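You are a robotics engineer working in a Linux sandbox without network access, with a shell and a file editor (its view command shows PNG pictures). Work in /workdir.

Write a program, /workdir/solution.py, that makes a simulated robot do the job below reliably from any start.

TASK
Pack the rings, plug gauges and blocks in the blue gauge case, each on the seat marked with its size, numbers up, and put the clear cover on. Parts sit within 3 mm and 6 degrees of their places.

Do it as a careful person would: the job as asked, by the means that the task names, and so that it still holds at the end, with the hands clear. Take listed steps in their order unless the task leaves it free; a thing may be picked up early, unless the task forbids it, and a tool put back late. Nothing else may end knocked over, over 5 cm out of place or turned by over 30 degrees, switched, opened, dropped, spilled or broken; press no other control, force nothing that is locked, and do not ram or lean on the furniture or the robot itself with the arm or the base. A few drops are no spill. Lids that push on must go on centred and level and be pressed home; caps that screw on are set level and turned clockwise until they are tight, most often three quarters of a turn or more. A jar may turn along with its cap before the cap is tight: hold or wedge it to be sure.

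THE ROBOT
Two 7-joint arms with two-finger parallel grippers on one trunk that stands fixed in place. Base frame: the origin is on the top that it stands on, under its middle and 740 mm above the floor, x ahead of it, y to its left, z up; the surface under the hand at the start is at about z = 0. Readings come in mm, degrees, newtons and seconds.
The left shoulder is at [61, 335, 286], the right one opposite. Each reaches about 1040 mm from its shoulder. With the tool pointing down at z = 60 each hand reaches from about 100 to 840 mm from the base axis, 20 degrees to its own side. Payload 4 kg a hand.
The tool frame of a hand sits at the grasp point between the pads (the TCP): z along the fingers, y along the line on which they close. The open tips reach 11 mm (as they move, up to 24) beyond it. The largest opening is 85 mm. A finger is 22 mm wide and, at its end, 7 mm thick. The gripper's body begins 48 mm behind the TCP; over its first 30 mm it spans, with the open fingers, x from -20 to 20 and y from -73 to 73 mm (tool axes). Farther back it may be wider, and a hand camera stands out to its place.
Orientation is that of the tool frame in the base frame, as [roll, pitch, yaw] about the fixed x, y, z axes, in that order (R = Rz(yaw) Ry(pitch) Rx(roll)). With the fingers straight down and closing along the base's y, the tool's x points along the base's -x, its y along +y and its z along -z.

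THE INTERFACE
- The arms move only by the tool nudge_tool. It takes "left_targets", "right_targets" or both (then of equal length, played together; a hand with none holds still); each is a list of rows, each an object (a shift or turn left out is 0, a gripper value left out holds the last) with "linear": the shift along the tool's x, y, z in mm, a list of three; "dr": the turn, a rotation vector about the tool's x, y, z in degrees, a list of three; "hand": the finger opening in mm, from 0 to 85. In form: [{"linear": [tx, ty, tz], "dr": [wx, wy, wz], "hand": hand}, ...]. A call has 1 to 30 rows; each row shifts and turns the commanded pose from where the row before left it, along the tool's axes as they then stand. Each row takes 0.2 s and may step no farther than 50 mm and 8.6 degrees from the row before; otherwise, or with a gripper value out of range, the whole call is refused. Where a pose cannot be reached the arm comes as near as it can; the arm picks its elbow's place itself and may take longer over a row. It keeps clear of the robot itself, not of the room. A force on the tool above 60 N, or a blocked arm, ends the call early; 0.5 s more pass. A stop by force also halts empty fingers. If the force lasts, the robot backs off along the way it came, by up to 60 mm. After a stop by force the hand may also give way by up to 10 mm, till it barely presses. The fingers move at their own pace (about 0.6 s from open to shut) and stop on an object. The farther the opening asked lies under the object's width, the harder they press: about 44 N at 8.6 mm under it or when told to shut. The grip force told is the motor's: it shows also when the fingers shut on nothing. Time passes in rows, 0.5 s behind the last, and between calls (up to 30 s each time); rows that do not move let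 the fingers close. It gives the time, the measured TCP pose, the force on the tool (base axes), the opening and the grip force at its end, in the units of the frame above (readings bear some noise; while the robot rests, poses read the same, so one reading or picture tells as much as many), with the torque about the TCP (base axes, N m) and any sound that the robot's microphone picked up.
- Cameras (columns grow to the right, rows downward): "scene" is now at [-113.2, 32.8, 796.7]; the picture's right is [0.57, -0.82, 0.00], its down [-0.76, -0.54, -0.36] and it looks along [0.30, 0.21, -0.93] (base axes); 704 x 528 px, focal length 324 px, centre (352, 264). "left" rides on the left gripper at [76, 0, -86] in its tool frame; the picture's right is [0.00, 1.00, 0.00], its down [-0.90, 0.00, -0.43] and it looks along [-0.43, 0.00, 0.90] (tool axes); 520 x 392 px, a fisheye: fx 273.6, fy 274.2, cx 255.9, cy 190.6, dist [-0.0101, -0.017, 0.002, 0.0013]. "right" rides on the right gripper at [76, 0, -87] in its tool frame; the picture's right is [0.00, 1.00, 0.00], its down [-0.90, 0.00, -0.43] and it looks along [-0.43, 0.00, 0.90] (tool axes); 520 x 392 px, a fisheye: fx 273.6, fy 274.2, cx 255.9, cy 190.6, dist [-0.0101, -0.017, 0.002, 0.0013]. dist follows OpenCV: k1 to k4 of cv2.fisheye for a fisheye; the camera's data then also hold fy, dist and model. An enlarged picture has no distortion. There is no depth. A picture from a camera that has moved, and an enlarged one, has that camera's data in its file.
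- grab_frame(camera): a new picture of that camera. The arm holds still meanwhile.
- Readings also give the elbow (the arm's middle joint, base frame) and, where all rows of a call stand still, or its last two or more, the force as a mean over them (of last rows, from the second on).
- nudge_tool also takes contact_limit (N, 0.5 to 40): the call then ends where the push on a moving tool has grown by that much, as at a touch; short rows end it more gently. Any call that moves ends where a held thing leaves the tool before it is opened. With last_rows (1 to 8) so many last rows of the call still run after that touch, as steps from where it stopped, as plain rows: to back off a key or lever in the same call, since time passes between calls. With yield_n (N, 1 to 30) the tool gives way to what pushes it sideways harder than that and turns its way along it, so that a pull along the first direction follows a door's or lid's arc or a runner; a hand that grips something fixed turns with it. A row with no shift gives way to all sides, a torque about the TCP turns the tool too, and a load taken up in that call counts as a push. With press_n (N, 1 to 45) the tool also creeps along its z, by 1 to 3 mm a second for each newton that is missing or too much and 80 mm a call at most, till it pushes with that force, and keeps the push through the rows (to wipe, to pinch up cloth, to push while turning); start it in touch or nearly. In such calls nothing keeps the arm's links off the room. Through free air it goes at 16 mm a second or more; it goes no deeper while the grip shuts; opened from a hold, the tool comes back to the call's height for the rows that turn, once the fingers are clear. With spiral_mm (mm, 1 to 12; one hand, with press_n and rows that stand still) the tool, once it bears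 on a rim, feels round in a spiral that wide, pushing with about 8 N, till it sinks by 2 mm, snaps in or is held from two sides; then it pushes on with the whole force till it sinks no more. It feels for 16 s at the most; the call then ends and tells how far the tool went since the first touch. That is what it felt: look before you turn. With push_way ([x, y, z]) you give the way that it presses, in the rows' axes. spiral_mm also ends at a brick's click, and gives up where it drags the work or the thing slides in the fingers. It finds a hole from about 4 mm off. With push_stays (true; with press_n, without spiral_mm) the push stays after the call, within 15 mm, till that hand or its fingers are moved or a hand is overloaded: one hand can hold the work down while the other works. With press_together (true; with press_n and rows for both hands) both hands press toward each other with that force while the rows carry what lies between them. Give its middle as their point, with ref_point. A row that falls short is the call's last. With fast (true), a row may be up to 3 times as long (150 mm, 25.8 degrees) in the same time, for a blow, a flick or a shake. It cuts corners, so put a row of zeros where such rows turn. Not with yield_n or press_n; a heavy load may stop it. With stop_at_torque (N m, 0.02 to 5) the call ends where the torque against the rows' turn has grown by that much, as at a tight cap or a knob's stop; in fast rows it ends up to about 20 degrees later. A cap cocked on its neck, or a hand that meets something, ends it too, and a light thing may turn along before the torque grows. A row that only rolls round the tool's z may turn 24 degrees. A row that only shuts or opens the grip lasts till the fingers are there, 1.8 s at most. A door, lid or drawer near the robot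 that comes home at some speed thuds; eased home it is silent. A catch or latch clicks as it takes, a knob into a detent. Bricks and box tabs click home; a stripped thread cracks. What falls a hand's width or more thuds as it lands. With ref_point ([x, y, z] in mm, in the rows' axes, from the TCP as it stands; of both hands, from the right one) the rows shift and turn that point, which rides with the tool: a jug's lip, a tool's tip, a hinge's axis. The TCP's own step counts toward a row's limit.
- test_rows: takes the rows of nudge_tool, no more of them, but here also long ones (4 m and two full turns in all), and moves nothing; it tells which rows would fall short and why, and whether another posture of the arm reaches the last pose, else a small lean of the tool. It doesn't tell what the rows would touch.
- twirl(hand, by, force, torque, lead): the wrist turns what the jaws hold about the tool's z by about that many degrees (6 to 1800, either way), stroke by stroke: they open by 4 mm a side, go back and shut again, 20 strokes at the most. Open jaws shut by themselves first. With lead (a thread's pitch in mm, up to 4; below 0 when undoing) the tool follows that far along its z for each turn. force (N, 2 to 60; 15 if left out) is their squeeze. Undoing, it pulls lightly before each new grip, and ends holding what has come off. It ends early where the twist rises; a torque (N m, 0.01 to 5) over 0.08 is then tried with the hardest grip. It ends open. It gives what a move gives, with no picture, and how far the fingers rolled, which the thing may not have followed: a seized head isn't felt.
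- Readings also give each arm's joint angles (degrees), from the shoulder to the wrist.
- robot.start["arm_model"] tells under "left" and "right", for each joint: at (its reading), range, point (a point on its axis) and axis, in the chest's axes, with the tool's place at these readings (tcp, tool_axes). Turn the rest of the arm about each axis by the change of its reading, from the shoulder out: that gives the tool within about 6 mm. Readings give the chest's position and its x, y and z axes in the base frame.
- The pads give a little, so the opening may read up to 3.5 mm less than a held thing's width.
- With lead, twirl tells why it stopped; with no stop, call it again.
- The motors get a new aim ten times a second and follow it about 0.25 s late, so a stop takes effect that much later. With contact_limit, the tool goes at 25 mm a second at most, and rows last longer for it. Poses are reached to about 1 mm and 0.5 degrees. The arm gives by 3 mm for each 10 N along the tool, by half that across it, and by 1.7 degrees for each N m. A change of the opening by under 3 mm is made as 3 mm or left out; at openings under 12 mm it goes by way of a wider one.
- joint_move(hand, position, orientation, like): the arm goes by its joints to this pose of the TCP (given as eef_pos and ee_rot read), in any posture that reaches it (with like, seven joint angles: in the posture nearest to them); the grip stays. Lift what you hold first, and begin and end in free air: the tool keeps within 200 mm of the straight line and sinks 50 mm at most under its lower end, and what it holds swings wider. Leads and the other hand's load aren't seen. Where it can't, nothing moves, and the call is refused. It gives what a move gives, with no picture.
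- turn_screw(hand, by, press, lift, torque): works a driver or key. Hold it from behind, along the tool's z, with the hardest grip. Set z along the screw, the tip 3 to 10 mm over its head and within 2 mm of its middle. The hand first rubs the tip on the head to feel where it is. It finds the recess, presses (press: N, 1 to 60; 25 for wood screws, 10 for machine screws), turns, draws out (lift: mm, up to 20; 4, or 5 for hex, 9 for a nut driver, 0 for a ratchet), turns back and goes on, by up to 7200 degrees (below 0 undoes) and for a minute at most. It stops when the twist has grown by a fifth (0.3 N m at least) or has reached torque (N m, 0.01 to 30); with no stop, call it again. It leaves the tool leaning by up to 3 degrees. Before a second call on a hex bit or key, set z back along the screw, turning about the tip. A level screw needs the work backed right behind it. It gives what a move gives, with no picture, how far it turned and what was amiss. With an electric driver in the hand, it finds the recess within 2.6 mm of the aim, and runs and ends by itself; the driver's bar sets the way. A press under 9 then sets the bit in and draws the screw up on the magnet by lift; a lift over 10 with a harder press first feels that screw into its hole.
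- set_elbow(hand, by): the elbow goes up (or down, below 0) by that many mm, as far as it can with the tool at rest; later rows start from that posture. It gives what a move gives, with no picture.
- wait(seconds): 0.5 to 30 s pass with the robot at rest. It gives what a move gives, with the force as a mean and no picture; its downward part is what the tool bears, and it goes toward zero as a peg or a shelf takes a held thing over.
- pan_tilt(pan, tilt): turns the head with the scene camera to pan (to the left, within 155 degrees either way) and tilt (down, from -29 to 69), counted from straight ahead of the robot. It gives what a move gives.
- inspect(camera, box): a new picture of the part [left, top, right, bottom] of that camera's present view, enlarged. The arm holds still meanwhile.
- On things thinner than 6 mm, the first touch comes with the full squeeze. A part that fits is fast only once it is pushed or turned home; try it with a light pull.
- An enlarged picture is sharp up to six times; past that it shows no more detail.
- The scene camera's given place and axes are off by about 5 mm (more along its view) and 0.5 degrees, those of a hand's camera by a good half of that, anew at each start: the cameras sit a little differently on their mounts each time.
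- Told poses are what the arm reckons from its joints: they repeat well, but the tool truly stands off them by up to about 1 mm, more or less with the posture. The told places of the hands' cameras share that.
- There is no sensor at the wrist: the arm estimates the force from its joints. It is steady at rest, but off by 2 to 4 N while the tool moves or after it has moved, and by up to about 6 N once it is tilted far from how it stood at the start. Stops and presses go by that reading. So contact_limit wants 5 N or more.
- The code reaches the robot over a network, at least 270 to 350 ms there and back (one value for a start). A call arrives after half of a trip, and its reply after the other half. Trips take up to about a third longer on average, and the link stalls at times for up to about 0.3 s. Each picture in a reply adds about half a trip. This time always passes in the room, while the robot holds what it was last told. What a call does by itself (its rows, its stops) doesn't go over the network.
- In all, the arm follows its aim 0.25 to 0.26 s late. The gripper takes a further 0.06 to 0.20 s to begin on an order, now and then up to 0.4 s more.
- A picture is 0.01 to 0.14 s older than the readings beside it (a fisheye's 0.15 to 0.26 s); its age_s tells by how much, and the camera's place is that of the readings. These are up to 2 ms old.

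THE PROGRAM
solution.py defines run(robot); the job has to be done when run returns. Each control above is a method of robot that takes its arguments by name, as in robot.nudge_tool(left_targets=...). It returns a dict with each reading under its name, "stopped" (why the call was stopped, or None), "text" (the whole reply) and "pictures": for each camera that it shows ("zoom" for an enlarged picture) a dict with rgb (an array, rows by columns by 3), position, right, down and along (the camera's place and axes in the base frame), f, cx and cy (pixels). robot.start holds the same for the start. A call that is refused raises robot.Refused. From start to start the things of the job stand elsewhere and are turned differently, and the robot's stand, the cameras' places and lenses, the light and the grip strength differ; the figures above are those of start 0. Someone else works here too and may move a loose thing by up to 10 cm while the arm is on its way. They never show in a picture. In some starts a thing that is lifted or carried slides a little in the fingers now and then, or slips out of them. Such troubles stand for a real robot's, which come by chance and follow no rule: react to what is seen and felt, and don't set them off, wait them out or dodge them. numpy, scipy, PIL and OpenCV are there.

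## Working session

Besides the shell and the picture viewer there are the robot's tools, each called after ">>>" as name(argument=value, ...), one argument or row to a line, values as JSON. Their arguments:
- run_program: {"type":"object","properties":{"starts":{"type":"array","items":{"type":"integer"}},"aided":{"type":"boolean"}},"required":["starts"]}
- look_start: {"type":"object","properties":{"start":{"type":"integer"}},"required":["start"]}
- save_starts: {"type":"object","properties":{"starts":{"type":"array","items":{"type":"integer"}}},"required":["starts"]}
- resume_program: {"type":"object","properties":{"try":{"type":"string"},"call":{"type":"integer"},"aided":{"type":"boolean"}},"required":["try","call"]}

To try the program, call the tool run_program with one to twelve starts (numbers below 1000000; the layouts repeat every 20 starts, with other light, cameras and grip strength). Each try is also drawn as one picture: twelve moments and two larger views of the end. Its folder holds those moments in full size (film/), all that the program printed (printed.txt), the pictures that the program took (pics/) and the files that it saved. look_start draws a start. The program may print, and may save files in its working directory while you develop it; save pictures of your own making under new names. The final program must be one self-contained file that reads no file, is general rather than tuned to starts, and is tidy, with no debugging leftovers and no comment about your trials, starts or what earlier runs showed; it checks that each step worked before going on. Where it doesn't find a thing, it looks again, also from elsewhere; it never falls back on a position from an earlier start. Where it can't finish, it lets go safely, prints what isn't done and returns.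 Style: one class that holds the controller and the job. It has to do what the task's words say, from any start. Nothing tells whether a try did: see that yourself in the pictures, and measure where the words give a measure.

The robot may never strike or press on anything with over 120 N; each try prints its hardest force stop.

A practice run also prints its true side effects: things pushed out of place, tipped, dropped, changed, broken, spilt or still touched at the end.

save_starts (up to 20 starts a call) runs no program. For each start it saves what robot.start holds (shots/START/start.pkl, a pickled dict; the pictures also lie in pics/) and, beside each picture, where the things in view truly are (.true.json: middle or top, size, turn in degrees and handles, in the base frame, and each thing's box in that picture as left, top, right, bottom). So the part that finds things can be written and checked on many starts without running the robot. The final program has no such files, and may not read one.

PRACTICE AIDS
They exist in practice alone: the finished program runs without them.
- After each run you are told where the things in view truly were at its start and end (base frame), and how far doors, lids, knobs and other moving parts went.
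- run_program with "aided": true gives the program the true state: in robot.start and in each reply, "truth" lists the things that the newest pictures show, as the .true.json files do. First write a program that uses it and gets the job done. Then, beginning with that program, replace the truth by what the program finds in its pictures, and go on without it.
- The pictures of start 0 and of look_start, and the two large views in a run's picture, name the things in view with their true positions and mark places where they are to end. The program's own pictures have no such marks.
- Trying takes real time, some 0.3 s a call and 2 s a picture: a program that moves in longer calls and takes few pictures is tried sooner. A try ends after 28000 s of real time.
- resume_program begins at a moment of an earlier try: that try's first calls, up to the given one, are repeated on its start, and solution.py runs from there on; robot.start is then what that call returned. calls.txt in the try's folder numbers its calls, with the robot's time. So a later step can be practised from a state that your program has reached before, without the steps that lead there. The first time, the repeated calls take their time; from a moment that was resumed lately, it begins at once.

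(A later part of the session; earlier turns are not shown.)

```bash
cd /workdir && wc -l src/*.py dev/*.py && cat src/p1_model.py src/p2_vision.py
```

```text
   382 src/p1_model.py
   270 src/p2_vision.py
   220 src/p3_find.py
    65 src/p4_plan.py
   729 src/p5_job.py
    48 dev/base.py
    11 dev/calib0.py
    38 dev/calib1.py
    32 dev/calib2.py
     7 dev/calls.py
    26 dev/cam.py
    21 dev/col.py
    21 dev/collect.py
    86 dev/exp_drop.py
    11 dev/fits.py
    39 dev/lib.py
    12 dev/mont.py
    14 dev/pic.py
    65 dev/replay.py
    15 dev/samples.py
    15 dev/side.py
     8 dev/side2.py
    24 dev/slides.py
    47 dev/t_aim.py
    19 dev/t_big.py
    12 dev/t_cov.py
    27 dev/t_held.py
    18 dev/t_hold.py
    11 dev/t_ik.py
    18 dev/t_odd.py
    23 dev/t_plan.py
    16 dev/t_scene.py
    38 dev/t_sight.py
   150 dev/tail.py
  2538 total
"""Pack a gauge set into its case and put the clear cover on.

The head camera gives a rough map of the table. Every grasp and insertion is then aimed with the
hand's own camera, by fitting the outlines of the known shapes to its pictures. A planner picks
the arm, the grip and the lean of the hand, so that the hand clears the robot and all other things.
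Lengths are in mm, angles in degrees, poses are 4 x 4 matrices in the base frame.
"""
from functools import lru_cache
from itertools import product
from types import SimpleNamespace as Record

import cv2
import numpy as np
from numpy.linalg import inv, norm
from scipy.ndimage import gaussian_filter1d, map_coordinates
from scipy.optimize import least_squares
from scipy.spatial.transform import Rotation

HANDS = ("left", "right")
SIDE = {"left": 1, "right": -1}
WORK_AREA = (-190, 740, 760)  # least x, greatest x, greatest |y|

# The gauge set. A thing's frame lies in the middle of its foot, with z toward its number.
PARTS = ("block", "plug", "ring")
FAMILIES = (("case",), ("stand", "block"), ("ring", "cover"), ("plug",))  # kinds that share a colour
HEIGHT = {"plug": 62, "ring": 16, "block": 20, "stand": 22, "cover": 102}
RING_OUTSIDE = {20: 45, 25: 50, 30: 56}
BASE_TOP, INSERT_TOP, POST_TOP, LABEL_TOP = 16, 36, 48, 36.4
SEATS = {  # in the case's frame: where the part's foot comes to rest
    ("block", 40): (-55, 15, 29), ("block", 55): (45, 15, 29),
    ("plug", 12): (-78, 68, 20), ("plug", 14): (-26, 68, 20),
    ("plug", 17): (26, 68, 20), ("plug", 20): (78, 68, 20),
    ("ring", 20): (-74.1, -45, 36), ("ring", 25): (-5.3, -45, 36), ("ring", 30): (68.6, -45, 36),
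}
LABELS = {  # in the case's frame: the centre of each seat's white marking, and its half length
    ("block", 40): (-54.9, -1.9, 7), ("block", 55): (44.6, -1.8, 7),
    ("plug", 12): (-79.0, 48.5, 12), ("plug", 14): (-26.8, 48.4, 12),
    ("plug", 17): (24.3, 48.6, 12), ("plug", 20): (77.3, 48.5, 12),
    ("ring", 20): (-74.6, -80.5, 13), ("ring", 25): (-5.8, -80.6, 13), ("ring", 30): (68.3, -80.6, 13),
}
TABLE_COLOUR = np.float32([143, 175, 154])  # the table's green where grey things look grey
GRIP_LINE = {  # the height that the pads' middle line passes, and the least height of the fingertips
    "plug": (46, 31), "ring": (16, 1.8), "block": (20, 8.8), "cover": (102, 79)}
ENGAGEMENT = {"plug": 16, "ring": 12, "block": 7, "cover": 20}  # how far a thing sinks into its seat
STAND_OFF, CLOSE_BY = 150, 45  # the hand looks at a thing from these distances before it grips
HOVER = 80  # and from this height above a seat
PATCH_AREA = {"plug": (70, 1400), "ring": (500, 5000), "block": (250, 3000), "cover": (450, 4500),
              "stand": (3000, 22000), "case": (9000, 90000)}  # square mm, as a camera sees them
LEAST_SCORE = {"plug": 0.72, "ring": 0.78, "block": 0.78, "cover": 0.55, "stand": 0.82, "case": 0.75}
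LEAST_MARKS = {"plug": 58, "ring": 66, "block": 70, "cover": 105, "stand": 55, "case": 62}
LOCKED = 1e-3  # the spread of a freedom that a fit must leave alone


# ---------------------------------------------------------------- poses and solids

def changed(record, **fields):
    return Record(**{**vars(record), **fields})


def among(record, records):
    return any(record is other for other in records)


def shift(x=0.0, y=0.0, z=0.0):
    pose = np.eye(4)
    pose[:3, 3] = x, y, z
    return pose


def screw(values):
    """The pose given by a shift and a rotation vector."""
    pose = shift(*values[:3])
    pose[:3, :3] = cv2.Rodrigues(np.radians(np.asarray(values[3:], float)))[0]
    return pose


def turn(x=0.0, y=0.0, z=0.0):
    return screw([0, 0, 0, x, y, z])


def rotation_vector(pose):
    return Rotation.from_matrix(pose[..., :3, :3]).as_rotvec(degrees=True)


def apart(a, b):
    """The distance and the angle between two poses."""
    return norm(a[:3, 3] - b[:3, 3]), norm(rotation_vector(inv(a) @ b))


def steps_along(start, poses, distance, angle):
    """The way from start through the poses, in steps no longer than that distance and angle."""
    steps = []
    for goal in poses:
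        way, spin = goal[:3, 3] - start[:3, 3], rotation_vector(inv(start) @ goal)
        count = int(max(norm(way) / distance, norm(spin) / angle)) + 1
        steps += [shift(*way * k / count) @ start @ turn(*spin * k / count) for k in range(1, count + 1)]
        start = goal
    return steps


def rows_of(start, poses, opening=None):
    moves = [inv(a) @ b for a, b in zip([start] + poses, poses)]
    grip = {} if opening is None else {"hand": float(opening)}
    return [{"linear": move[:3, 3].tolist(), "dr": rotation_vector(move).tolist(), **grip} for move in moves]


def apply(pose, points):
    return np.asarray(points, float) @ np.swapaxes(pose[..., :3, :3], -1, -2) + pose[..., None, :3, 3]


def point_of(pose, x=0.0, y=0.0, z=0.0):
    return (pose @ [x, y, z, 1])[:3]


def unit(vectors):
    return vectors / (norm(vectors, axis=-1, keepdims=True) + 1e-12)


def heading(pose):
    return np.degrees(np.arctan2(pose[1, 0], pose[0, 0]))


def lean(pose):
    """The angle between a pose's z and straight up."""
    return np.degrees(np.arccos(np.clip(pose[..., 2, 2], -1, 1)))


def pointing_down(yaw, tilt):
    """A tool that points down, tilted about the line on which its fingers close."""
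    return turn(z=yaw) @ turn(y=180 + tilt)


def box(x0, x1, y0, y1, z0, z1):
    low, high = np.array([x0, y0, z0], float), np.array([x1, y1, z1], float)
    return Record(pose=shift(*(low + high) / 2), half=abs(high - low) / 2, round=False)


def cylinder(radius, z0, z1, x=0, y=0):
    return Record(pose=shift(x, y, (z0 + z1) / 2), half=np.array([radius, radius, abs(z1 - z0) / 2]), round=True)


def rod(a, b, radius):
    a, b = np.asarray(a, float), np.asarray(b, float)
    pose = shift(*(a + b) / 2)
    pose[:3, :3] = Rotation.align_vectors([b - a], [[0, 0, 1]])[0].as_matrix()
    return Record(pose=pose, half=np.array([radius, radius, norm(b - a) / 2]), round=True)


def placed(pose, solids, grow=0.0):
    return [Record(pose=pose @ s.pose, half=s.half + grow, round=s.round) for s in solids]


def circle(radius, z, count=36):
    angles = np.arange(count) * 2 * np.pi / count
    return np.c_[radius * np.cos(angles), radius * np.sin(angles), np.full(count, z)]


def rectangle(x, y, z):
    return np.array([[x, y, z], [-x, y, z], [-x, -y, z], [x, -y, z]], float)


def surface(solids):
    """Points spread over the solids' surfaces, closer together on the slim ones."""
    points = []
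    for s in solids:
        spacing = np.clip(1.3 * s.half.min(), 8, 18)
        steps = [np.linspace(-h, h, int(np.ceil(2 * h / spacing)) + 1) for h in s.half]
        if s.round:
            local = np.vstack([circle(s.half[0], z, int(2 * np.pi * s.half[0] / spacing) + 3) for z in steps[2]])
        else:
            local = np.stack(np.meshgrid(*steps), -1).reshape(-1, 3)
            local = local[(abs(local) >= s.half - 1e-6).any(1)]
        points.append(apply(s.pose, local))
    return np.vstack(points)


def clearance(points, solids, most=60.0):
    """The distance of each point from the nearest solid: below 0 inside it, and no more than most."""
    flat = points.reshape(-1, 3)
    gaps = np.full(len(flat), most)
    low, high = flat.min(0), flat.max(0)
    for s in solids:
        centre, span = s.pose[:3, 3], abs(s.pose[:3, :3]) @ s.half + most
        if (centre - span > high).any() or (centre + span < low).any():
            continue
        near = np.flatnonzero((abs(flat - centre) < span).all(1))
        local = abs((flat[near] - centre) @ s.pose[:3, :3])
        if s.round:
            local[:, 0], local[:, 1] = np.hypot(local[:, 0], local[:, 1]), -1e6
        local -= s.half
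        gaps[near] = np.minimum(gaps[near], norm(np.maximum(local, 0), axis=1) + np.minimum(local.max(1), 0))
    return gaps.reshape(points.shape[:-1])


def hidden(eye, points, solids):
    """Which of the points have one of the solids between them and the eye."""
    result = np.zeros(len(points), bool)
    for s in solids:
        start = (eye - s.pose[:3, 3]) @ s.pose[:3, :3]
        way = (points - eye) @ s.pose[:3, :3] + 1e-9
        a, b = (-s.half - start) / way, (s.half - start) / way
        enter, leave = np.minimum(a, b).max(1), np.maximum(a, b).min(1)
        if s.round:
            square = (way[:, :2] ** 2).sum(1)
            middle = -(way[:, :2] @ start[:2]) / square
            spread = middle ** 2 - (start[:2] @ start[:2] - s.half[0] ** 2) / square
            root = np.sqrt(np.maximum(spread, 0))
            enter, leave = np.maximum(enter, middle - root), np.minimum(leave, middle + root)
        result |= np.maximum(enter, 0) < np.minimum(leave, 1)
    return result


# ---------------------------------------------------------------- the shapes of the things

def in_work_area(points):
    return (points[:, 0] > WORK_AREA[0]) & (points[:, 0] < WORK_AREA[1]) & (abs(points[:, 1]) < WORK_AREA[2])


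def grip_width(kind, size):
    return {"plug": max(17, size or 0), "ring": RING_OUTSIDE.get(size), "block": 20, "cover": 18}[kind]


@lru_cache(maxsize=None)
def solids_of(kind, size=None):
    if kind == "plug":
        return [cylinder((size or 17) / 2, 0, 26), cylinder(grip_width(kind, size) / 2, 26, 62)]
    if kind == "ring":
        return [cylinder(RING_OUTSIDE[size] / 2, 0, 16)]
    if kind == "block":
        return [box(-size / 2, size / 2, -10, 10, 0, 20)]
    if kind == "stand":
        return [box(-105, 105, -25, 25, 0, 22)]
    if kind == "cover":
        return [box(-114.5, 114.5, -94.5, 94.5, 0, 76), box(-35, 35, -9, 9, 76, 102)]
    posts = [cylinder(size / 2, 0, POST_TOP, x, y) for (part, size), (x, y, _) in SEATS.items() if part == "ring"]
    return [box(-118, 118, -98, 98, 0, BASE_TOP), box(-109, 109, -89, 89, 0, INSERT_TOP)] + posts


@lru_cache(maxsize=None)
def corners_of(kind, size=None):
    if kind == "plug":
        radius = grip_width(kind, size) / 2
        return np.vstack([circle(radius - inset, z) for inset, z in ((0, 28.4), (0, 61.5), (0.5, 62))])
    if kind == "ring":
        radius = RING_OUTSIDE[size] / 2
        return np.vstack([circle(radius - inset, z) for inset, z in ((0.7, 0), (0, 0.7), (0, 15.3), (0.7, 16))])
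    if kind == "block":
        return np.vstack([rectangle(size / 2, 10, z) for z in (0, 20)])
    if kind == "stand":
        return rectangle(105, 25, 22)
    if kind == "cover":
        return np.vstack([rectangle(32, 6, 102)] + [rectangle(x, y, z) for x, y in ((32, 9), (35, 6)) for z in (77, 99)])
    return np.vstack([rectangle(109, 89, BASE_TOP), rectangle(109, 89, INSERT_TOP)])


def outline_of(thing):
    """The corners of the convex piece of a thing that stands out by its colour; of a block, the face that is up."""
    corners, up = corners_of(thing.kind, thing.size), thing.pose[2, :3]
    if thing.kind == "block":
        axis = abs(up).argmax()
        return corners[(corners[:, axis] - corners[:, axis].mean()) * up[axis] > 0]
    return corners


def middle_of(thing):
    return apply(thing.pose, outline_of(thing)).mean(0)


def skin_of(thing):
    """Points spread over a thing, in its own frame."""
    return surface(solids_of(thing.kind, thing.size))


def bottom_of(thing):
    return apply(thing.pose, np.vstack([skin_of(thing), outline_of(thing)]))[:, 2].min()


def new_thing(kind, size, pose, state="loose"):
    """A thing is "loose" (upright on the table), "glimpsed" (a mere patch of its colour), "suspect" (it may not
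    lie as noted), "measured" (its pose is known from several sides, however it lies) or "packed"."""
    return Record(kind=kind, size=size, pose=pose, state=state, doubt=20, setbacks=0)


def turnovers(thing):
    """The poses in which a part has the same outline but its number elsewhere, the most upright first."""
    centre = shift(z=corners_of(thing.kind, thing.size)[:, 2].max() - {"plug": 16.8, "ring": 8, "block": 10}[thing.kind])
    angles = range(0, 360, 90 if thing.kind == "block" else 180)
    return sorted((thing.pose @ centre @ turn(x=angle) @ inv(centre) for angle in angles), key=lean)


def fingertip(opening):
    """How far the fingertips reach beyond the TCP."""
    return 56 * np.sqrt(1 - (opening / 112 - 0.108) ** 2) - 31.7


def finger_solids(opening):
    tip, y = fingertip(opening), opening / 2
    solids = [box(-20, 20, -44, 44, -100, -48)]
    for s in (1, -1):
        solids += [box(-11, 11, s * y, s * (y + 7), tip - 38, tip),
                   box(-11, 11, s * (y + 7), s * (y + 14), tip - 38, tip - 6),
                   box(-15, 15, s * y, s * (y + 31), tip - 58, tip - 38),
                   box(-19, 19, s * 0.4 * y, s * (58 + 0.35 * y), -92, tip - 58)]
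    return solids


@lru_cache(maxsize=None)
def finger_points(opening):
    return surface(finger_solids(opening))


WRIST = [cylinder(39, -190, -95), box(66, 101, -17, 17, -116, -82), box(35, 75, -8, 8, -126, -102),
         box(-54, -20, -18, 18, -121, -82), box(20, 82, -48, 48, -185, -138)]
TRUNK = [cylinder(51, 0, 48), cylinder(38, 48, 84), box(-118, 79, -28, 28, 82, 104),
         rod((0, 0, 100), (-185, 0, 860), 24), cylinder(48, 0, 340, 60, 330), cylinder(48, 0, 340, 60, -330)]
WRIST_POINTS = surface(WRIST)
TABLE = box(-400, 1200, -1200, 1200, -100, 0)


# ---------------------------------------------------------------- the arms' kinematics

def arm_of(start, hand):
    model, chest = start["arm_model"][hand], np.array(start["chest position"])
    tool = shift(*chest + model["tcp"])
    tool[:3, :3] = Rotation.from_matrix(np.transpose(model["tool_axes"])).as_matrix()
    return Record(at=np.array(model["at"]), range=np.array(model["range"]), points=chest + model["point"],
                  axes=unit(np.array(model["axis"])), tool=tool)


def forward(arm, joints):
    """For rows of joint angles: the tool's poses, and the joints' points and axes."""
    angles = np.radians(joints - arm.at)
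    chain = np.tile(np.eye(4), (len(joints), 1, 1))
    points, axes = np.empty((len(joints), 7, 3)), np.empty((len(joints), 7, 3))
    for j, (point, axis) in enumerate(zip(arm.points, arm.axes)):
        points[:, j], axes[:, j] = chain[:, :3, :3] @ point + chain[:, :3, 3], chain[:, :3, :3] @ axis
        cross = np.cross(np.eye(3), axis)
        step = np.tile(np.eye(4), (len(joints), 1, 1))
< truncated lines 375-403 >
...80, reached


def strain(arm, joints):
    """A cost for joints near their ends, a stretched elbow or a straight wrist; infinite past them."""
    room = np.minimum(joints - arm.range[:, 0], arm.range[:, 1] - joints)
    room[:, 3] = np.minimum(3 * (arm.range[3, 1] - joints[:, 3]), joints[:, 3] - 12)
    room[:, 5] = np.minimum(2 * room[:, 5], joints[:, 5])
    return np.where(room.min(1) < 7, np.inf, (np.maximum(0, 1 - room / 35) ** 2).sum(1) * 3)


def links(arm, joints):
    """Rods that stand for an arm from its shoulder to its hand."""
    (tool,), (points,), (axes,) = forward(arm, np.array([joints], float))
    return [rod(points[1] - 75 * axes[1], points[1] + 75 * axes[1], 52), rod(points[1], points[3], 75),
            rod(points[3], points[5], 55), rod(points[5], point_of(tool, z=-50), 45)]


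# ---------------------------------------------------------------- pictures

def view_of(picture, mount, gain):
    """A picture with its camera's model, and with colours balanced on the table (or else by gain)."""
    rgb = picture["rgb"].astype(np.float32)
    some = rgb[::4, ::4].reshape(-1, 3)
    table = some[(some[:, 1] ** 2 > 1.2 * some[:, 0] * some[:, 2]) & (some.min(1) > 45) & (some.argmax(1) > 0)]
    if len(table) > 0.08 * len(some):
        gain = TABLE_COLOUR / np.median(table, 0)
    pose = shift(*picture["position"])
    pose[:3, :3] = Rotation.from_matrix(np.c_[picture["right"], picture["down"], picture["along"]]).as_matrix()
    return Record(rgb=rgb * gain, gain=gain, told=pose, pose=pose @ mount, dist=picture.get("dist"),
                  focal=np.array([picture["f"], picture.get("fy", picture["f"])]),
                  centre=np.array([picture["cx"], picture["cy"]]) - 0.6, tones={},
                  fingers=[], screens=[], lookalikes=[])


def project(view, points):
    x, y, z = ((points - view.pose[:3, 3]) @ view.pose[:3, :3]).T
    if view.dist is None:
        scale = 1 / np.maximum(z, 1e-3)
    else:
        radius = np.hypot(x, y) + 1e-9
        angle = np.minimum(np.arctan2(radius, z), 1.4)
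        scale = angle * np.polyval([*view.dist[::-1], 1], angle ** 2) / radius
    return np.c_[x * scale, y * scale] * view.focal + view.centre


def on_level(view, pixels, z):
    """The points at height z that the pixels show."""
    flat = (np.atleast_2d(pixels) - view.centre) / view.focal
    rays = np.c_[flat, np.ones(len(flat))]
    if view.dist is not None:
        angle = radius = norm(flat, axis=1) + 1e-9
        for _ in range(4):
            angle = radius / np.polyval([*view.dist[::-1], 1], angle ** 2)
        rays = np.c_[flat * (np.sin(angle) / radius)[:, None], np.cos(angle)]
    rays = rays @ view.pose[:3, :3].T
    return view.pose[:3, 3] + rays * ((z - view.pose[2, 3]) / np.minimum(rays[:, 2], -1e-3))[:, None]


def in_frame(view, pixels, margin=3):
    inside = ((pixels > margin) & (pixels < np.array(view.rgb.shape[1::-1]) - 1 - margin)).all(1)
    if view.dist is not None:
        inside &= norm((pixels - view.centre) / view.focal, axis=1) < 0.97
    return inside


def pixel_size(view, point):
    return norm(point - view.pose[:3, 3]) / view.focal[0]


def sample(image, pixels):
    return map_coordinates(image, [pixels[..., 1], pixels[..., 0]], order=1, mode="nearest")


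def tone(view, name):
    """A picture of one value in which a kind of thing is brighter than what lies round it."""
    if name not in view.tones:
        red, green, blue = cv2.split(view.rgb)
        image = {"red": lambda: red - np.maximum(green, 45), "grey": lambda: red - 0.8 * green,
                 "blue": lambda: blue - green, "dark": lambda: 0.75 * red - np.maximum(green, blue),
                 "pale": lambda: np.minimum(red, blue), "print": lambda: np.minimum(red, green)}[name]()
        view.tones[name] = cv2.GaussianBlur(image, (0, 0), 0.6)
    return view.tones[name]


def colour_mask(view, kind):
    red, green, blue = cv2.split(cv2.GaussianBlur(view.rgb, (0, 0), 0.7))
    brightest = np.maximum(np.maximum(red, green), blue)
    if kind == "table":
        return (red < 0.92 * green) & (red > 0.65 * green) & (blue < 0.95 * green)
    if kind == "plug":
        return (red > 1.4 * green) & (green < 1.25 * blue + 6) & (red > 45)
    if kind == "case":
        return (blue > 1.2 * green) & (blue > 1.5 * red)
    if kind in ("ring", "cover"):
        return (brightest < np.where(red > 0.89 * green, 112, 66)) & (blue < 1.25 * red + 4) & (red < 1.25 * blue + 4)
    return (red > 0.915 * green) & (red < 1.15 * green) & (abs(blue - green) < 0.13 * green) & (green > 85)


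def patch(view, pose, half_x, half_y, step, name):
    """A tone on the pose's xy plane round its origin, and the plane's coordinates of those values."""
    x, y = np.meshgrid(np.arange(-half_x, half_x + 1e-6, step), np.arange(-half_y, half_y + 1e-6, step))
    pixels = project(view, apply(pose, np.c_[x.ravel(), y.ravel(), np.zeros(x.size)]))
    return sample(tone(view, name), pixels).reshape(x.shape), x, y


def inkiness(view, thing):
    """How strongly print shows on the face of a ring or block where its number belongs."""
    face = thing.pose @ shift(z=HEIGHT[thing.kind])
    if unit(view.pose[:3, 3] - face[:3, 3]) @ face[:3, 2] < 0.25:
        return 0.0
    if thing.kind == "ring":
        radius = RING_OUTSIDE[thing.size] / 2
        values, x, y = patch(view, face, radius, radius, 0.5, "print")
        within = (np.hypot(x, y) > thing.size / 2 + 2) & (np.hypot(x, y) < radius - 2)
    else:
        values, x, y = patch(view, face, 14, 7.5, 0.5, "print")
        within = (abs(x) < 9) & (abs(y) < 6)
    within &= in_sight(view, apply(face, np.c_[x.ravel(), y.ravel(), np.zeros(x.size)]), grow=1).reshape(x.shape)
    ground = cv2.morphologyEx(values, cv2.MORPH_OPEN if thing.kind == "ring" else cv2.MORPH_CLOSE, np.ones((11, 11)))
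    strokes = np.sort((abs(values - ground) / (np.maximum(values, ground) + 25) * within).ravel())
    return strokes[-100:].mean()


def glyphs(view, pose, half_x, half_y, radius=np.inf):
    """White print round the pose's origin, brought to a standard size and turn; None if there is none."""
    values, x, y = patch(view, pose, half_x, half_y, half_x / 80, "print")
    within = np.hypot(x, y) < radius
    ground, peak = np.percentile(values[within], [30, 97])
    if peak - ground < 30:
        return None
    ink = np.clip((values - ground) / (peak - ground) - 0.25, 0, 0.6) * within
    spots = np.argwhere(ink > 0)[:, ::-1]
    weights = ink[ink > 0]
    spreads, axes = np.linalg.eigh(np.cov(spots.T, aweights=weights))
    along = axes[:, 1]
    u, v = np.meshgrid(np.linspace(-2.1, 2.1, 72), np.linspace(-2.3, 2.3, 28))
    grid = (np.average(spots, 0, weights) + u[..., None] * along * np.sqrt(spreads[1])
            + v[..., None] * [-along[1], along[0]] * np.sqrt(spreads[0]))
    text = cv2.GaussianBlur(sample(ink, grid), (0, 0), 1.2)
    return (text - text.mean()) / norm(text - text.mean())


# ---------------------------------------------------------------- fitting shapes to pictures
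# A mark is a row: a point of the thing (3), a direction in the picture (2), how far along that
# direction the point was seen (1) and a weight (1), which is 0 if it was sought and not found.

def seek(view, image, points, pixels, normals, reach, least, ridge=0.0):
    """Marks where the image falls off along the normals, or where it has a ridge of that half width."""
    wing = max(1.5, 2 * np.max(ridge))
    steps = np.arange(-np.ceil(reach + wing), np.ceil(reach + wing) + 0.1, 0.5)

    def line(offset):
        along = steps + np.reshape(offset, (-1, 1))
        return sample(image, pixels[:, None] + along[..., None] * normals[:, None])

    if np.any(ridge):
        strength = gaussian_filter1d(line(0) - np.maximum(line(-2 * ridge), line(2 * ridge)), 1.5, axis=1)
    else:
        strength = line(-1.2) - line(1.2)
    peaks = (strength >= np.roll(strength, 1, 1)) & (strength >= np.roll(strength, -1, 1)) & (abs(steps) <= reach)
    liking = np.where(peaks, np.minimum(strength, 4 * least) + 0.1 * strength, 0) * np.exp(-(steps / reach) ** 2)
    rows, best = np.arange(len(points)), liking.argmax(1).clip(1, len(steps) - 2)
    before, top, after = (strength[rows, best + k] for k in (-1, 0, 1))
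    found = steps[best] + 0.25 * np.clip((after - before) / np.maximum(2 * top - before - after, 1e-6), -1, 1)
    return np.c_[points, normals, (pixels * normals).sum(1) + found, (top > least) & peaks[rows, best]]


def in_sight(view, points, grow=0.0, margin=3):
    """Which of the points the view shows, with its own fingers taken as so much thicker."""
    screens = placed(np.eye(4), view.fingers, grow) + view.screens
    return in_frame(view, project(view, points), margin) & ~hidden(view.pose[:3, 3], points, screens)


def seen_against(view, points, solids):
    eye = view.pose[:3, 3]
    return hidden(eye, eye + 4 * (points - eye), placed(np.eye(4), solids, 1.5))


def outline_marks(view, thing, pose, reach):
    """Marks along the silhouette of the thing's outline."""
    corners = outline_of(thing)
    rays = unit(apply(pose, corners) - view.pose[:3, 3])
    ahead = unit(rays.mean(0))
    right = unit(np.cross(view.pose[:3, 1], ahead))
    flat = rays @ np.c_[right, np.cross(ahead, right)] / np.maximum(rays @ ahead, 0.02)[:, None]
    order = cv2.convexHull(np.float32(flat * 1000), returnPoints=False).ravel()
    loop = corners[np.r_[order, order[0]]]
    length = np.r_[0, np.cumsum(norm(np.diff(loop, axis=0), axis=1))]
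    stations = (np.arange(90) + 0.5) * length[-1] / 90
    points, onward = (np.stack([np.interp(stations + d, length, axis) for axis in loop.T], 1) for d in (0, 0.05))
    world = apply(pose, points)
    bright = (thing.kind == "plug") & (abs(points[:, 2] - 45) > 16.4)  # a plug's ends stand out even against the fingers
    shown = in_sight(view, world, -1) & (bright | ~seen_against(view, world, view.fingers))
    shown &= ~seen_against(view, world, view.lookalikes)
    if thing.kind == "ring" and pose[2, 3] < 70 and pixel_size(view, pose[:3, 3]) < 0.55:
        shown &= points[:, 2] > 8  # held just over the case, a ring's wall mirrors its blue
    points, onward = points[shown], onward[shown]
    pixels = project(view, apply(pose, points))
    tangents = unit(project(view, apply(pose, onward)) - pixels)
    name, least = {"plug": ("red", 14), "ring": ("dark", 7), "cover": ("dark", 7), "case": ("blue", 12),
                   "stand": ("pale", 10), "block": ("grey", 4)}[thing.kind]
    return seek(view, tone(view, name), points, pixels, tangents[:, ::-1] * [1, -1], reach, least)


def rim_marks(view, pose, reach):
    """Marks along the pale band round the cover's foot."""
    corners = rectangle(112.9, 92.9, 4.5)
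    shares = np.linspace(0.06, 0.94, 24)[:, None]
    points = np.vstack([a + shares * (b - a) for a, b in zip(corners, np.roll(corners, 1, 0))])
    ways = np.repeat(unit(np.roll(corners, 1, 0) - corners), len(shares), 0)
    shown = in_sight(view, apply(pose, points), grow=4)
    points, ways = points[shown], ways[shown]
    if not len(points):
        return np.zeros((0, 7))
    world = apply(pose, points)
    pixels = project(view, world)
    normals = unit(project(view, apply(pose, points + ways)) - pixels)[:, ::-1] * [1, -1]
    half_width = np.maximum(1, 2.2 * view.focal[0] / norm(world - view.pose[:3, 3], axis=1))
    return seek(view, tone(view, "pale"), points, pixels, normals, reach, 4, half_width)


def label_marks(view, pose):
    """Two marks for the centre of each seat's marking that is wholly in sight."""
    marks = []
    for x, y, half in LABELS.values():
        label = pose @ shift(x, y, LABEL_TOP)
        border = np.vstack([rectangle(half + 1, 6, 0), rectangle(half / 2, 6, 0), rectangle(0, 6, 0)])
        if not in_sight(view, apply(label, border), grow=1.5).all() or pixel_size(view, point_of(label)) > 1.3:
            continue
        for _ in range(3):
            values, u, v = patch(view, label, half + 2.5, 7, 0.25, "print")
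            ink = np.clip(values - np.percentile(values, 25) - 15, 0, None) + 1e-6
            label = label @ shift(np.average(u, weights=ink), np.average(v, weights=ink))
        spread = np.sqrt(np.average(u ** 2, weights=ink)) / half
        edge = np.r_[ink[0], ink[-1], ink[:, 0], ink[:, -1]].max() / ink.max()
        if ink.max() > 50 and edge < 0.25 and 0.44 < spread < 0.6:
            column, row = project(view, point_of(label)[None])[0]
            marks += [[x, y, LABEL_TOP, 1, 0, column, 8], [x, y, LABEL_TOP, 0, 1, row, 8]]
    return np.reshape(marks, (-1, 7))


def marks_of(view, thing, pose, reach):
    marks = outline_marks(view, thing, pose, reach)
    if thing.kind == "cover" and abs(pose[2, 3] - BASE_TOP) > 5:  # once it is on, the insert hides its rim
        marks[:, 6] *= 0.1
        return np.vstack([marks, rim_marks(view, pose, reach)])
    if thing.kind == "case" and reach * pixel_size(view, pose[:3, 3]) < 3.5:
        return np.vstack([marks, label_marks(view, pose)])
    return marks


def misses(view, marks, pose):
    return (project(view, apply(pose, marks[:, :3])) * marks[:, 3:5]).sum(1) - marks[:, 5]


def fit(views, thing, spread, reach, axes=np.eye(4)):
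    """The thing moved so that it matches the views, with the share of its marks that agree as its score.

    spread tells how far it may shift along and turn about the given axes, and reach how far off it may be."""
    middle = middle_of(thing)
    pivot = shift(*middle)
    pivot[:3, :3] = axes[:3, :3]
    start, prior, change = inv(pivot) @ thing.pose, 1 / np.square(spread), np.zeros(6)
    sizes = [pixel_size(view, middle) for view in views]

    def errors(values):
        pose = pivot @ screw(values) @ start
        return np.concatenate([misses(view, m, pose) for view, m in zip(views, marks)])

    for share in (1, 0.6, 0.3, 0.15, 0):
        reaches = [max(2.5, share * reach / size) for size in sizes]
        marks = [marks_of(view, thing, pivot @ screw(change) @ start, r) for view, r in zip(views, reaches)]
        weights = np.concatenate([m[:, 6] for m in marks])
        soft = np.concatenate([np.full(len(m), r / 4) for m, r in zip(marks, reaches)])
        error = errors(change)
        rates = np.stack([(errors(change + 0.01 * step) - error) / 0.01 for step in np.eye(6)], 1)
        for _ in range(4):
            weighted = rates.T * weights / (1 + (error / soft) ** 2)
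            step = np.linalg.solve(weighted @ rates + np.diag(prior), weighted @ error + prior * change)
            change, error = change - step, error - rates @ step
    slack = max(0.35, 0.006 * np.ptp(outline_of(thing)))
    tolerance = np.concatenate([np.full(len(m), max(0.8, slack / size)) for m, size in zip(marks, sizes)])
    agreeing = (weights > 0) / (1 + (error / tolerance) ** 4)
    return changed(thing, pose=pivot @ screw(change) @ start, marks=marks, seen=len(error),
                   score=agreeing.sum() / max(len(error), 25))
```

```bash
cd /workdir && cat src/p3_find.py
```

```text
# ---------------------------------------------------------------- finding things in a picture

def filled(view, pixels):
    """A mask of the convex hull of the pixels."""
    mask = np.zeros(view.rgb.shape[:2], np.uint8)
    return cv2.fillConvexPoly(mask, cv2.convexHull(np.int32(np.clip(pixels, -3000, 3000).round())), 1) > 0


def patches(mask, least):
    """The pixels of each connected patch of the mask that has more than so many."""
    mask = cv2.morphologyEx(np.uint8(mask), cv2.MORPH_OPEN, np.ones((2, 2)))
    _, labels, stats, _ = cv2.connectedComponentsWithStats(mask)
    return [np.argwhere(labels == k)[:, ::-1] for k in np.flatnonzero(stats[:, cv2.CC_STAT_AREA] > least) if k]


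def open_ground(view):
    """A mask of the pixels that show the green table, or things on it, with no part of the robot in the way."""
    rows, columns = view.rgb.shape[:2]
    pixels = np.stack(np.meshgrid(np.arange(1.5, columns, 4), np.arange(1.5, rows, 4)), -1)
    points = on_level(view, pixels.reshape(-1, 2), 30)
    free = in_work_area(points) & in_frame(view, pixels.reshape(-1, 2), 0)
    free[free] = ~hidden(view.pose[:3, 3], points[free], placed(np.eye(4), view.fingers, 2) + view.screens)
    free = cv2.resize(np.uint8(free.reshape(pixels.shape[:2])), (columns, rows), interpolation=cv2.INTER_NEAREST) > 0
    table = patches((colour_mask(view, "table") | colour_mask(view, "case")) & free, 0.01 * free.size)
    return free & filled(view, np.vstack(table)) if table else free & False


def silhouette(view, thing):
    return project(view, apply(thing.pose, outline_of(thing)))


def guesses(view, kind, pixels):
    """Things that, standing on the table, might show as this patch."""
    rise = {"plug": 44, "ring": 10, "block": 19, "stand": 21, "cover": 92, "case": 34}[kind]
    points = on_level(view, pixels[::1 + len(pixels) // 1500], rise)[:, :2]
    middle, (length, width), angle = cv2.minAreaRect(np.float32(points))
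    if width > length:
        length, width, angle = width, length, angle + 90
    pose = shift(*middle) @ turn(z=angle)
    if kind == "plug":
        tops = on_level(view, pixels, HEIGHT["plug"])[:, :2]
        outward = unit(tops.mean(0) - view.pose[:2, 3])
        brim = tops.mean(0) + outward * ((tops - tops.mean(0)) @ outward).max()
        found = [(size, shift(*brim - outward * grip_width(kind, size) / 2)) for size in (None, 20)]
    elif kind == "ring":
        found = [(size, shift(*middle)) for size, outside in RING_OUTSIDE.items() if outside > width - 12]
    elif kind == "block":
        found = [(size, pose) for size in (40, 55)]
    elif kind == "case":
        found = [(None, pose @ turn(z=quarter)) for quarter in (0, 90)]
    else:
        spare = {"stand": 210, "cover": 70}[kind] - length
        found = [(None, pose @ shift(x=x)) for x in ((-spare / 2, spare / 2) if spare > 12 else (0,))]
    return [new_thing(kind, size, pose) for size, pose in found]


def settle(view, thing, reach):
    """The thing slid and turned on what it rests on, till it matches the view."""
    spins = thing.kind not in ("plug", "ring") or lean(thing.pose) > 45
    depth = LOCKED if thing.kind in PARTS else view.accuracy * norm(view.pose[:3, 3] - thing.pose[:3, 3])
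    seen = fit([view], thing, [reach, reach, depth, LOCKED, LOCKED, 8 if spins else LOCKED], reach)
    seen.pose[2, 3] = thing.pose[2, 3]
    return seen


def area_of(view, pixels):
    return len(pixels) * pixel_size(view, on_level(view, pixels.mean(0), 30)[0]) ** 2


def explain(view, ground, kinds, pixels, platforms):
    """The thing of one of these kinds, standing clear of the platforms, that best accounts for the patch, or None."""
    shape, best, best_merit = filled(view, pixels) & ground, None, 0.35
    for kind in kinds:
        for guess in guesses(view, kind, pixels) if PATCH_AREA[kind][0] < area_of(view, pixels) < PATCH_AREA[kind][1] else []:
            thing = settle(view, guess, 9 if kind in PARTS else 16)
            drawn = filled(view, silhouette(view, thing)) & ground
            merit = thing.score * min(1, (drawn & shape).sum() / (drawn | shape).sum() + 0.25)
            if merit > best_merit and (kind not in PARTS or clearance(point_of(thing.pose, z=8)[None], platforms + TRUNK)[0] > 0):
                best, best_merit = thing, merit
    return best if best and best.score > LEAST_SCORE[best.kind] and best.seen >= LEAST_MARKS[best.kind] else None


def without(mask, view, things):
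    """The mask less what these things cover: of the case only its posts, and of the cover its handle."""
    for thing in things:
        solids = solids_of(thing.kind, thing.size)
        pieces = {"case": [[post] for post in solids[2:]], "cover": [solids[1:]]}.get(thing.kind, [solids])
        for points in (apply(thing.pose, surface(piece)) for piece in pieces):
            if in_frame(view, project(view, points.mean(0)[None]), -60)[0]:
                mask = mask & (cv2.dilate(np.uint8(filled(view, project(view, points))), np.ones((7, 7))) == 0)
    return mask


def sightings(view, families, platforms, known):
    """The things that the view shows standing on the table, but for the known ones."""
    ground, found = open_ground(view), []
    for kinds in families:
        mask = without(colour_mask(view, kinds[0]) & ground, view, [t for t in known if t.kind in kinds])
        for pixels in sorted(patches(mask, 12), key=len, reverse=True):
            thing = mask[pixels[:, 1], pixels[:, 0]].mean() > 0.5 and explain(view, ground, kinds, pixels, platforms)
            if thing:
                found.append(thing)
                mask = without(mask, view, [thing])
    return found


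def glimpses(view, kind, things):
    """The middles of the patches that may be a thing of that kind, and that none of the things accounts for."""
    lookalikes = {"plug": ("plug",), "block": ("block", "stand", "case", "plug")}.get(kind, ("ring", "cover"))
    mask = without(colour_mask(view, kind) & open_ground(view), view, [t for t in things if t.kind in lookalikes])
    return [pixels.mean(0) for pixels in patches(mask, 12) if PATCH_AREA[kind][0] < area_of(view, pixels) < PATCH_AREA[kind][1]]


def off_ray(view, pixel):
    """The matrix that gives, from a point's place relative to the eye, its offset from the ray through that pixel."""
    ray = unit(on_level(view, pixel, 0)[0] - view.pose[:3, 3])
    return np.eye(3) - np.outer(ray, ray)


def triangulate(views, kind, things, near):
    """The point near this one at which the views glimpse a thing of that kind."""
    def offset(view, across, point):
        return norm(across @ (point - view.pose[:3, 3]))

    rays = [[off_ray(view, pixel) for pixel in glimpses(view, kind, things)] for view in views]
    best, least = near, np.inf
    for first, across in [(view, across) for view, some in zip(views, rays) for across in some]:
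        for z in range(8, 125, 8):
            point = near - across @ (near - first.pose[:3, 3])
            point = first.pose[:3, 3] + (point - first.pose[:3, 3]) * (z - first.pose[2, 3]) / (point[2] - first.pose[2, 3])
            gaps = [min([offset(view, other, point) for other in some] + [14]) for view, some in zip(views, rays)]
            cost = sum(gaps) + 0.15 * norm(point[:2] - near[:2]) + 0.02 * abs(z - near[2])
            if cost < least and norm(point[:2] - near[:2]) < 60:
                best, least = point, cost
    return best


def unlikeliness(thing, supports):
    """A cost for a pose in which the thing would float, or sink into what it rests on."""
    return 0.015 * np.clip(abs(clearance(apply(thing.pose, skin_of(thing)), supports).min()) - 2.5, 0, 10)


def however_it_lies(views, kind, sizes, middle, supports):
    """The thing of that kind, about that middle, that best matches the views."""
    pitches = {"plug": (0, 45, 90), "ring": (0, 25, 55, 85), "block": (0, 90), "cover": (0,)}[kind]
    free, fits = [6, 6, 6, 15, 15, 15], []
    for size, pitch in product(sizes, pitches):
        for yaw in range(0, 180, 30) if kind in ("block", "cover") else range(0, 360 if pitch else 1, 45):
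            guess = new_thing(kind, size, turn(z=yaw) @ turn(y=pitch), "measured")
            guess.pose[:3, 3] = middle - middle_of(guess)
            fits.append(fit(views, guess, free, 11))
    fits = [fit(views, thing, free, 4) for thing in sorted(fits, key=lambda t: -t.score)[:8]]
    if kind == "plug":
        fits = [changed(thing, pose=pose) for thing in fits for pose in turnovers(thing) if lean(pose) < 115]
    best = max(fits, key=lambda t: t.score - unlikeliness(t, supports) + 0.2 * steeliness(views, t))
    return squared_up(views, best)


def steeliness(views, thing):
    """How much steel the views show where a toppled plug has its pin, less how much they show beyond its head."""
    if thing.kind != "plug" or lean(thing.pose) < 60:
        return 0.0
    shares = []
    for heights in (np.arange(5, 20), np.arange(70, 85)):
        points = apply(thing.pose, np.outer(heights, [0, 0, 1]))
        shares.append(np.mean([sample(np.float32(colour_mask(view, "block")), project(view, points)) * in_sight(view, points)
                               for view in views]))
    return shares[0] - shares[1]


def squared_up(views, thing):
    """The thing with one of its axes plumb if it is nearly so, and if it is round, with its y level."""
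    rotation, middle = thing.pose[:3, :3], middle_of(thing)
    if thing.kind in ("plug", "ring"):
        rotation = (turn(z=np.degrees(np.arctan2(rotation[1, 2], rotation[0, 2]))) @ turn(y=lean(thing.pose)))[:3, :3]
    axis = abs(rotation[2]).argmax()
    up = rotation[:, axis] * np.sign(rotation[2, axis])
    plumb = up[2] > np.cos(np.radians(4))
    pose = np.eye(4)
    pose[:3, :3] = Rotation.align_vectors([[0, 0, 1]], [up])[0].as_matrix() @ rotation if plumb else rotation
    pose[:3, 3] = middle - middle_of(changed(thing, pose=pose))
    return fit(views, changed(thing, pose=pose), [2, 2, 2, LOCKED, LOCKED, 2], 3)


def is_gone(view, thing, others):
    """Whether the view shows the thing's place, and nothing of its colour there but the others."""
    corners = apply(thing.pose, outline_of(thing))
    size = pixel_size(view, corners.mean(0))
    if size > 2 or in_sight(view, corners, grow=3).mean() < 0.9:
        return False
    shape = filled(view, project(view, corners))
    around = cv2.distanceTransform(np.uint8(~shape), cv2.DIST_L2, 3) <= thing.doubt / size
    return without(colour_mask(view, thing.kind) & around, view, others).sum() < 0.15 * shape.sum()


def right_way_round(view, case):
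    """The case, or the case turned by half a turn: whichever has bright posts where its posts belong."""
    posts = [(x, y, POST_TOP) for (kind, _), (x, y, _) in SEATS.items() if kind == "ring"]
    poses = [case.pose, case.pose @ turn(z=180)]
    return changed(case, pose=max(poses, key=lambda p: sample(tone(view, "print"), project(view, apply(p, posts))).sum()))


def camera_mount(views, cases):
    """How a hand's camera truly sits, and the case's pose, from the case as fitted to several views."""
    start = shift(*np.mean([case.pose[:2, 3] for case in cases], 0)) @ turn(z=heading(cases[0].pose))
    marks = [case.marks[0][case.marks[0][:, 6] > 1] for case in cases]
    spread = np.r_[5, 5, 8, 0.5, 0.5, 0.5, 20, 20, 5, np.full(3 * len(views), 0.35)]

    def solution(values):
        return screw(values[:6]), shift(*values[6:8]) @ start @ turn(z=values[8])

    def errors(values):
        mount, pose = solution(values)
        offsets = values[9:].reshape(-1, 3)
        return np.concatenate([misses(changed(view, pose=shift(*offset) @ view.told @ mount), m, pose) / 0.25
                               for view, offset, m in zip(views, offsets, marks)] + [values / spread])

    return solution(least_squares(errors, np.zeros(len(spread)), loss="soft_l1", f_scale=2).x)
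```

```bash
cd /workdir && cat src/p4_plan.py
```

```text
# ---------------------------------------------------------------- grips and what they cost

def shapes(things, margin=1.0):
    """The solids of the things, widened by that share of the doubt about their places."""
    return [s for t in things for s in placed(t.pose, solids_of(t.kind, t.size), margin * t.doubt * np.array([1, 1, 0]))]


def likenesses(kind, pose):
    """The poses in which a thing of that kind is the same as in this one."""
    round_thing = kind in ("plug", "ring") and lean(pose) < 45
    return np.array([pose @ turn(z=angle) for angle in range(0, 360, 15 if round_thing else 180)])


def grips(thing):
    """Ways to hold the thing, the plainest first: each has the tool's pose in the thing's frame."""
    line, floor = GRIP_LINE[thing.kind]
    found = []
    for tilt in (0, 15, -15, 30, -30, 45, -45, 60, -60):
        for yaw in (0, 90) if thing.kind == "block" else (0,):
            width = thing.size if yaw else grip_width(thing.kind, thing.size)
            sine, cosine = abs(np.sin(np.radians(tilt))), np.cos(np.radians(tilt))
            depth = min(23, (line - floor - 11 * sine) / cosine)
            tips = shift(z=line) @ pointing_down(yaw, tilt) @ shift(z=depth)
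            poses = np.array([pose for pose in likenesses(thing.kind, thing.pose) if lean(pose @ tips) > 117])
            if not len(poses):
                continue
            lowest = apply(poses[0] @ tips, rectangle(11, width / 2 + 7, 0))[:, 2].min()
            ground = min(apply(thing.pose, surface(solids_of(thing.kind, thing.size)))[:, 2].min(), thing.pose[2, 3])
            back = max(0, ground + 1.5 - lowest) / -(poses[0] @ tips)[2, 2]
            steepest = max(abs(tilt), 180 - lean(poses[0] @ tips))
            found.append(Record(pose=tips @ shift(z=-fingertip(width) - back), width=width, poses=poses,
                                cost=(steepest / 32) ** 2 + steepest / 50 + 0.4 * bool(yaw)))
    return sorted(found, key=lambda grip: grip.cost)


def crowding(gaps, least, ample):
    """A cost that grows as the gaps shrink from ample to least, and is infinite below that."""
    return np.where(gaps < least, np.inf, 3 * np.clip((ample - gaps) / (ample - least), 0, 1) ** 2)


def hand_cost(tools, opening, obstacles, ground):
    """For each way (a row of tool poses), how close the hand comes to things; its tips may skim the ground."""
    fingers = apply(tools, finger_points(round(opening)))
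    gaps = np.minimum(clearance(fingers, obstacles, 15).min((1, 2)),
                      clearance(apply(tools, WRIST_POINTS), obstacles + ground, 21).min((1, 2)) - 6)
    return np.where(clearance(fingers, ground, 5).min((1, 2)) > 0.5, crowding(gaps, 2.5, 14), np.inf)


def arm_cost(arm, tools, obstacles):
    """For each way, the cost of the arm's best posture from its first pose to its last, and the last joint angles."""
    swivels = (0, 50, -50)
    first, reached = (np.concatenate(parts) for parts in zip(*(posture(arm, tools[:, 0], s) for s in swivels)))
    last, reached_last = inverse(arm, np.tile(tools[:, -1], (len(swivels), 1, 1)), first, 5)
    cost = np.where(reached & reached_last, np.maximum(strain(arm, first), strain(arm, last)), np.inf)
    for joints in (first, last):
        _, points, _ = forward(arm, joints)
        shares = np.linspace(0, 1, 7)[:, None]
        bones = np.concatenate([points[:, a, None] + shares * (points[:, b] - points[:, a])[:, None]
                                for a, b in ((2, 3), (3, 5), (5, 6))], 1)
        cost = cost + 0.5 * crowding(clearance(bones, obstacles, 90).min(1) - 46, 6, 40)
    cost = (cost + abs(first[:, 2]) / 60).reshape(len(swivels), -1)
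    best = cost.argmin(0), np.arange(len(tools))
    return cost[best], last.reshape(len(swivels), -1, 7)[best]
```

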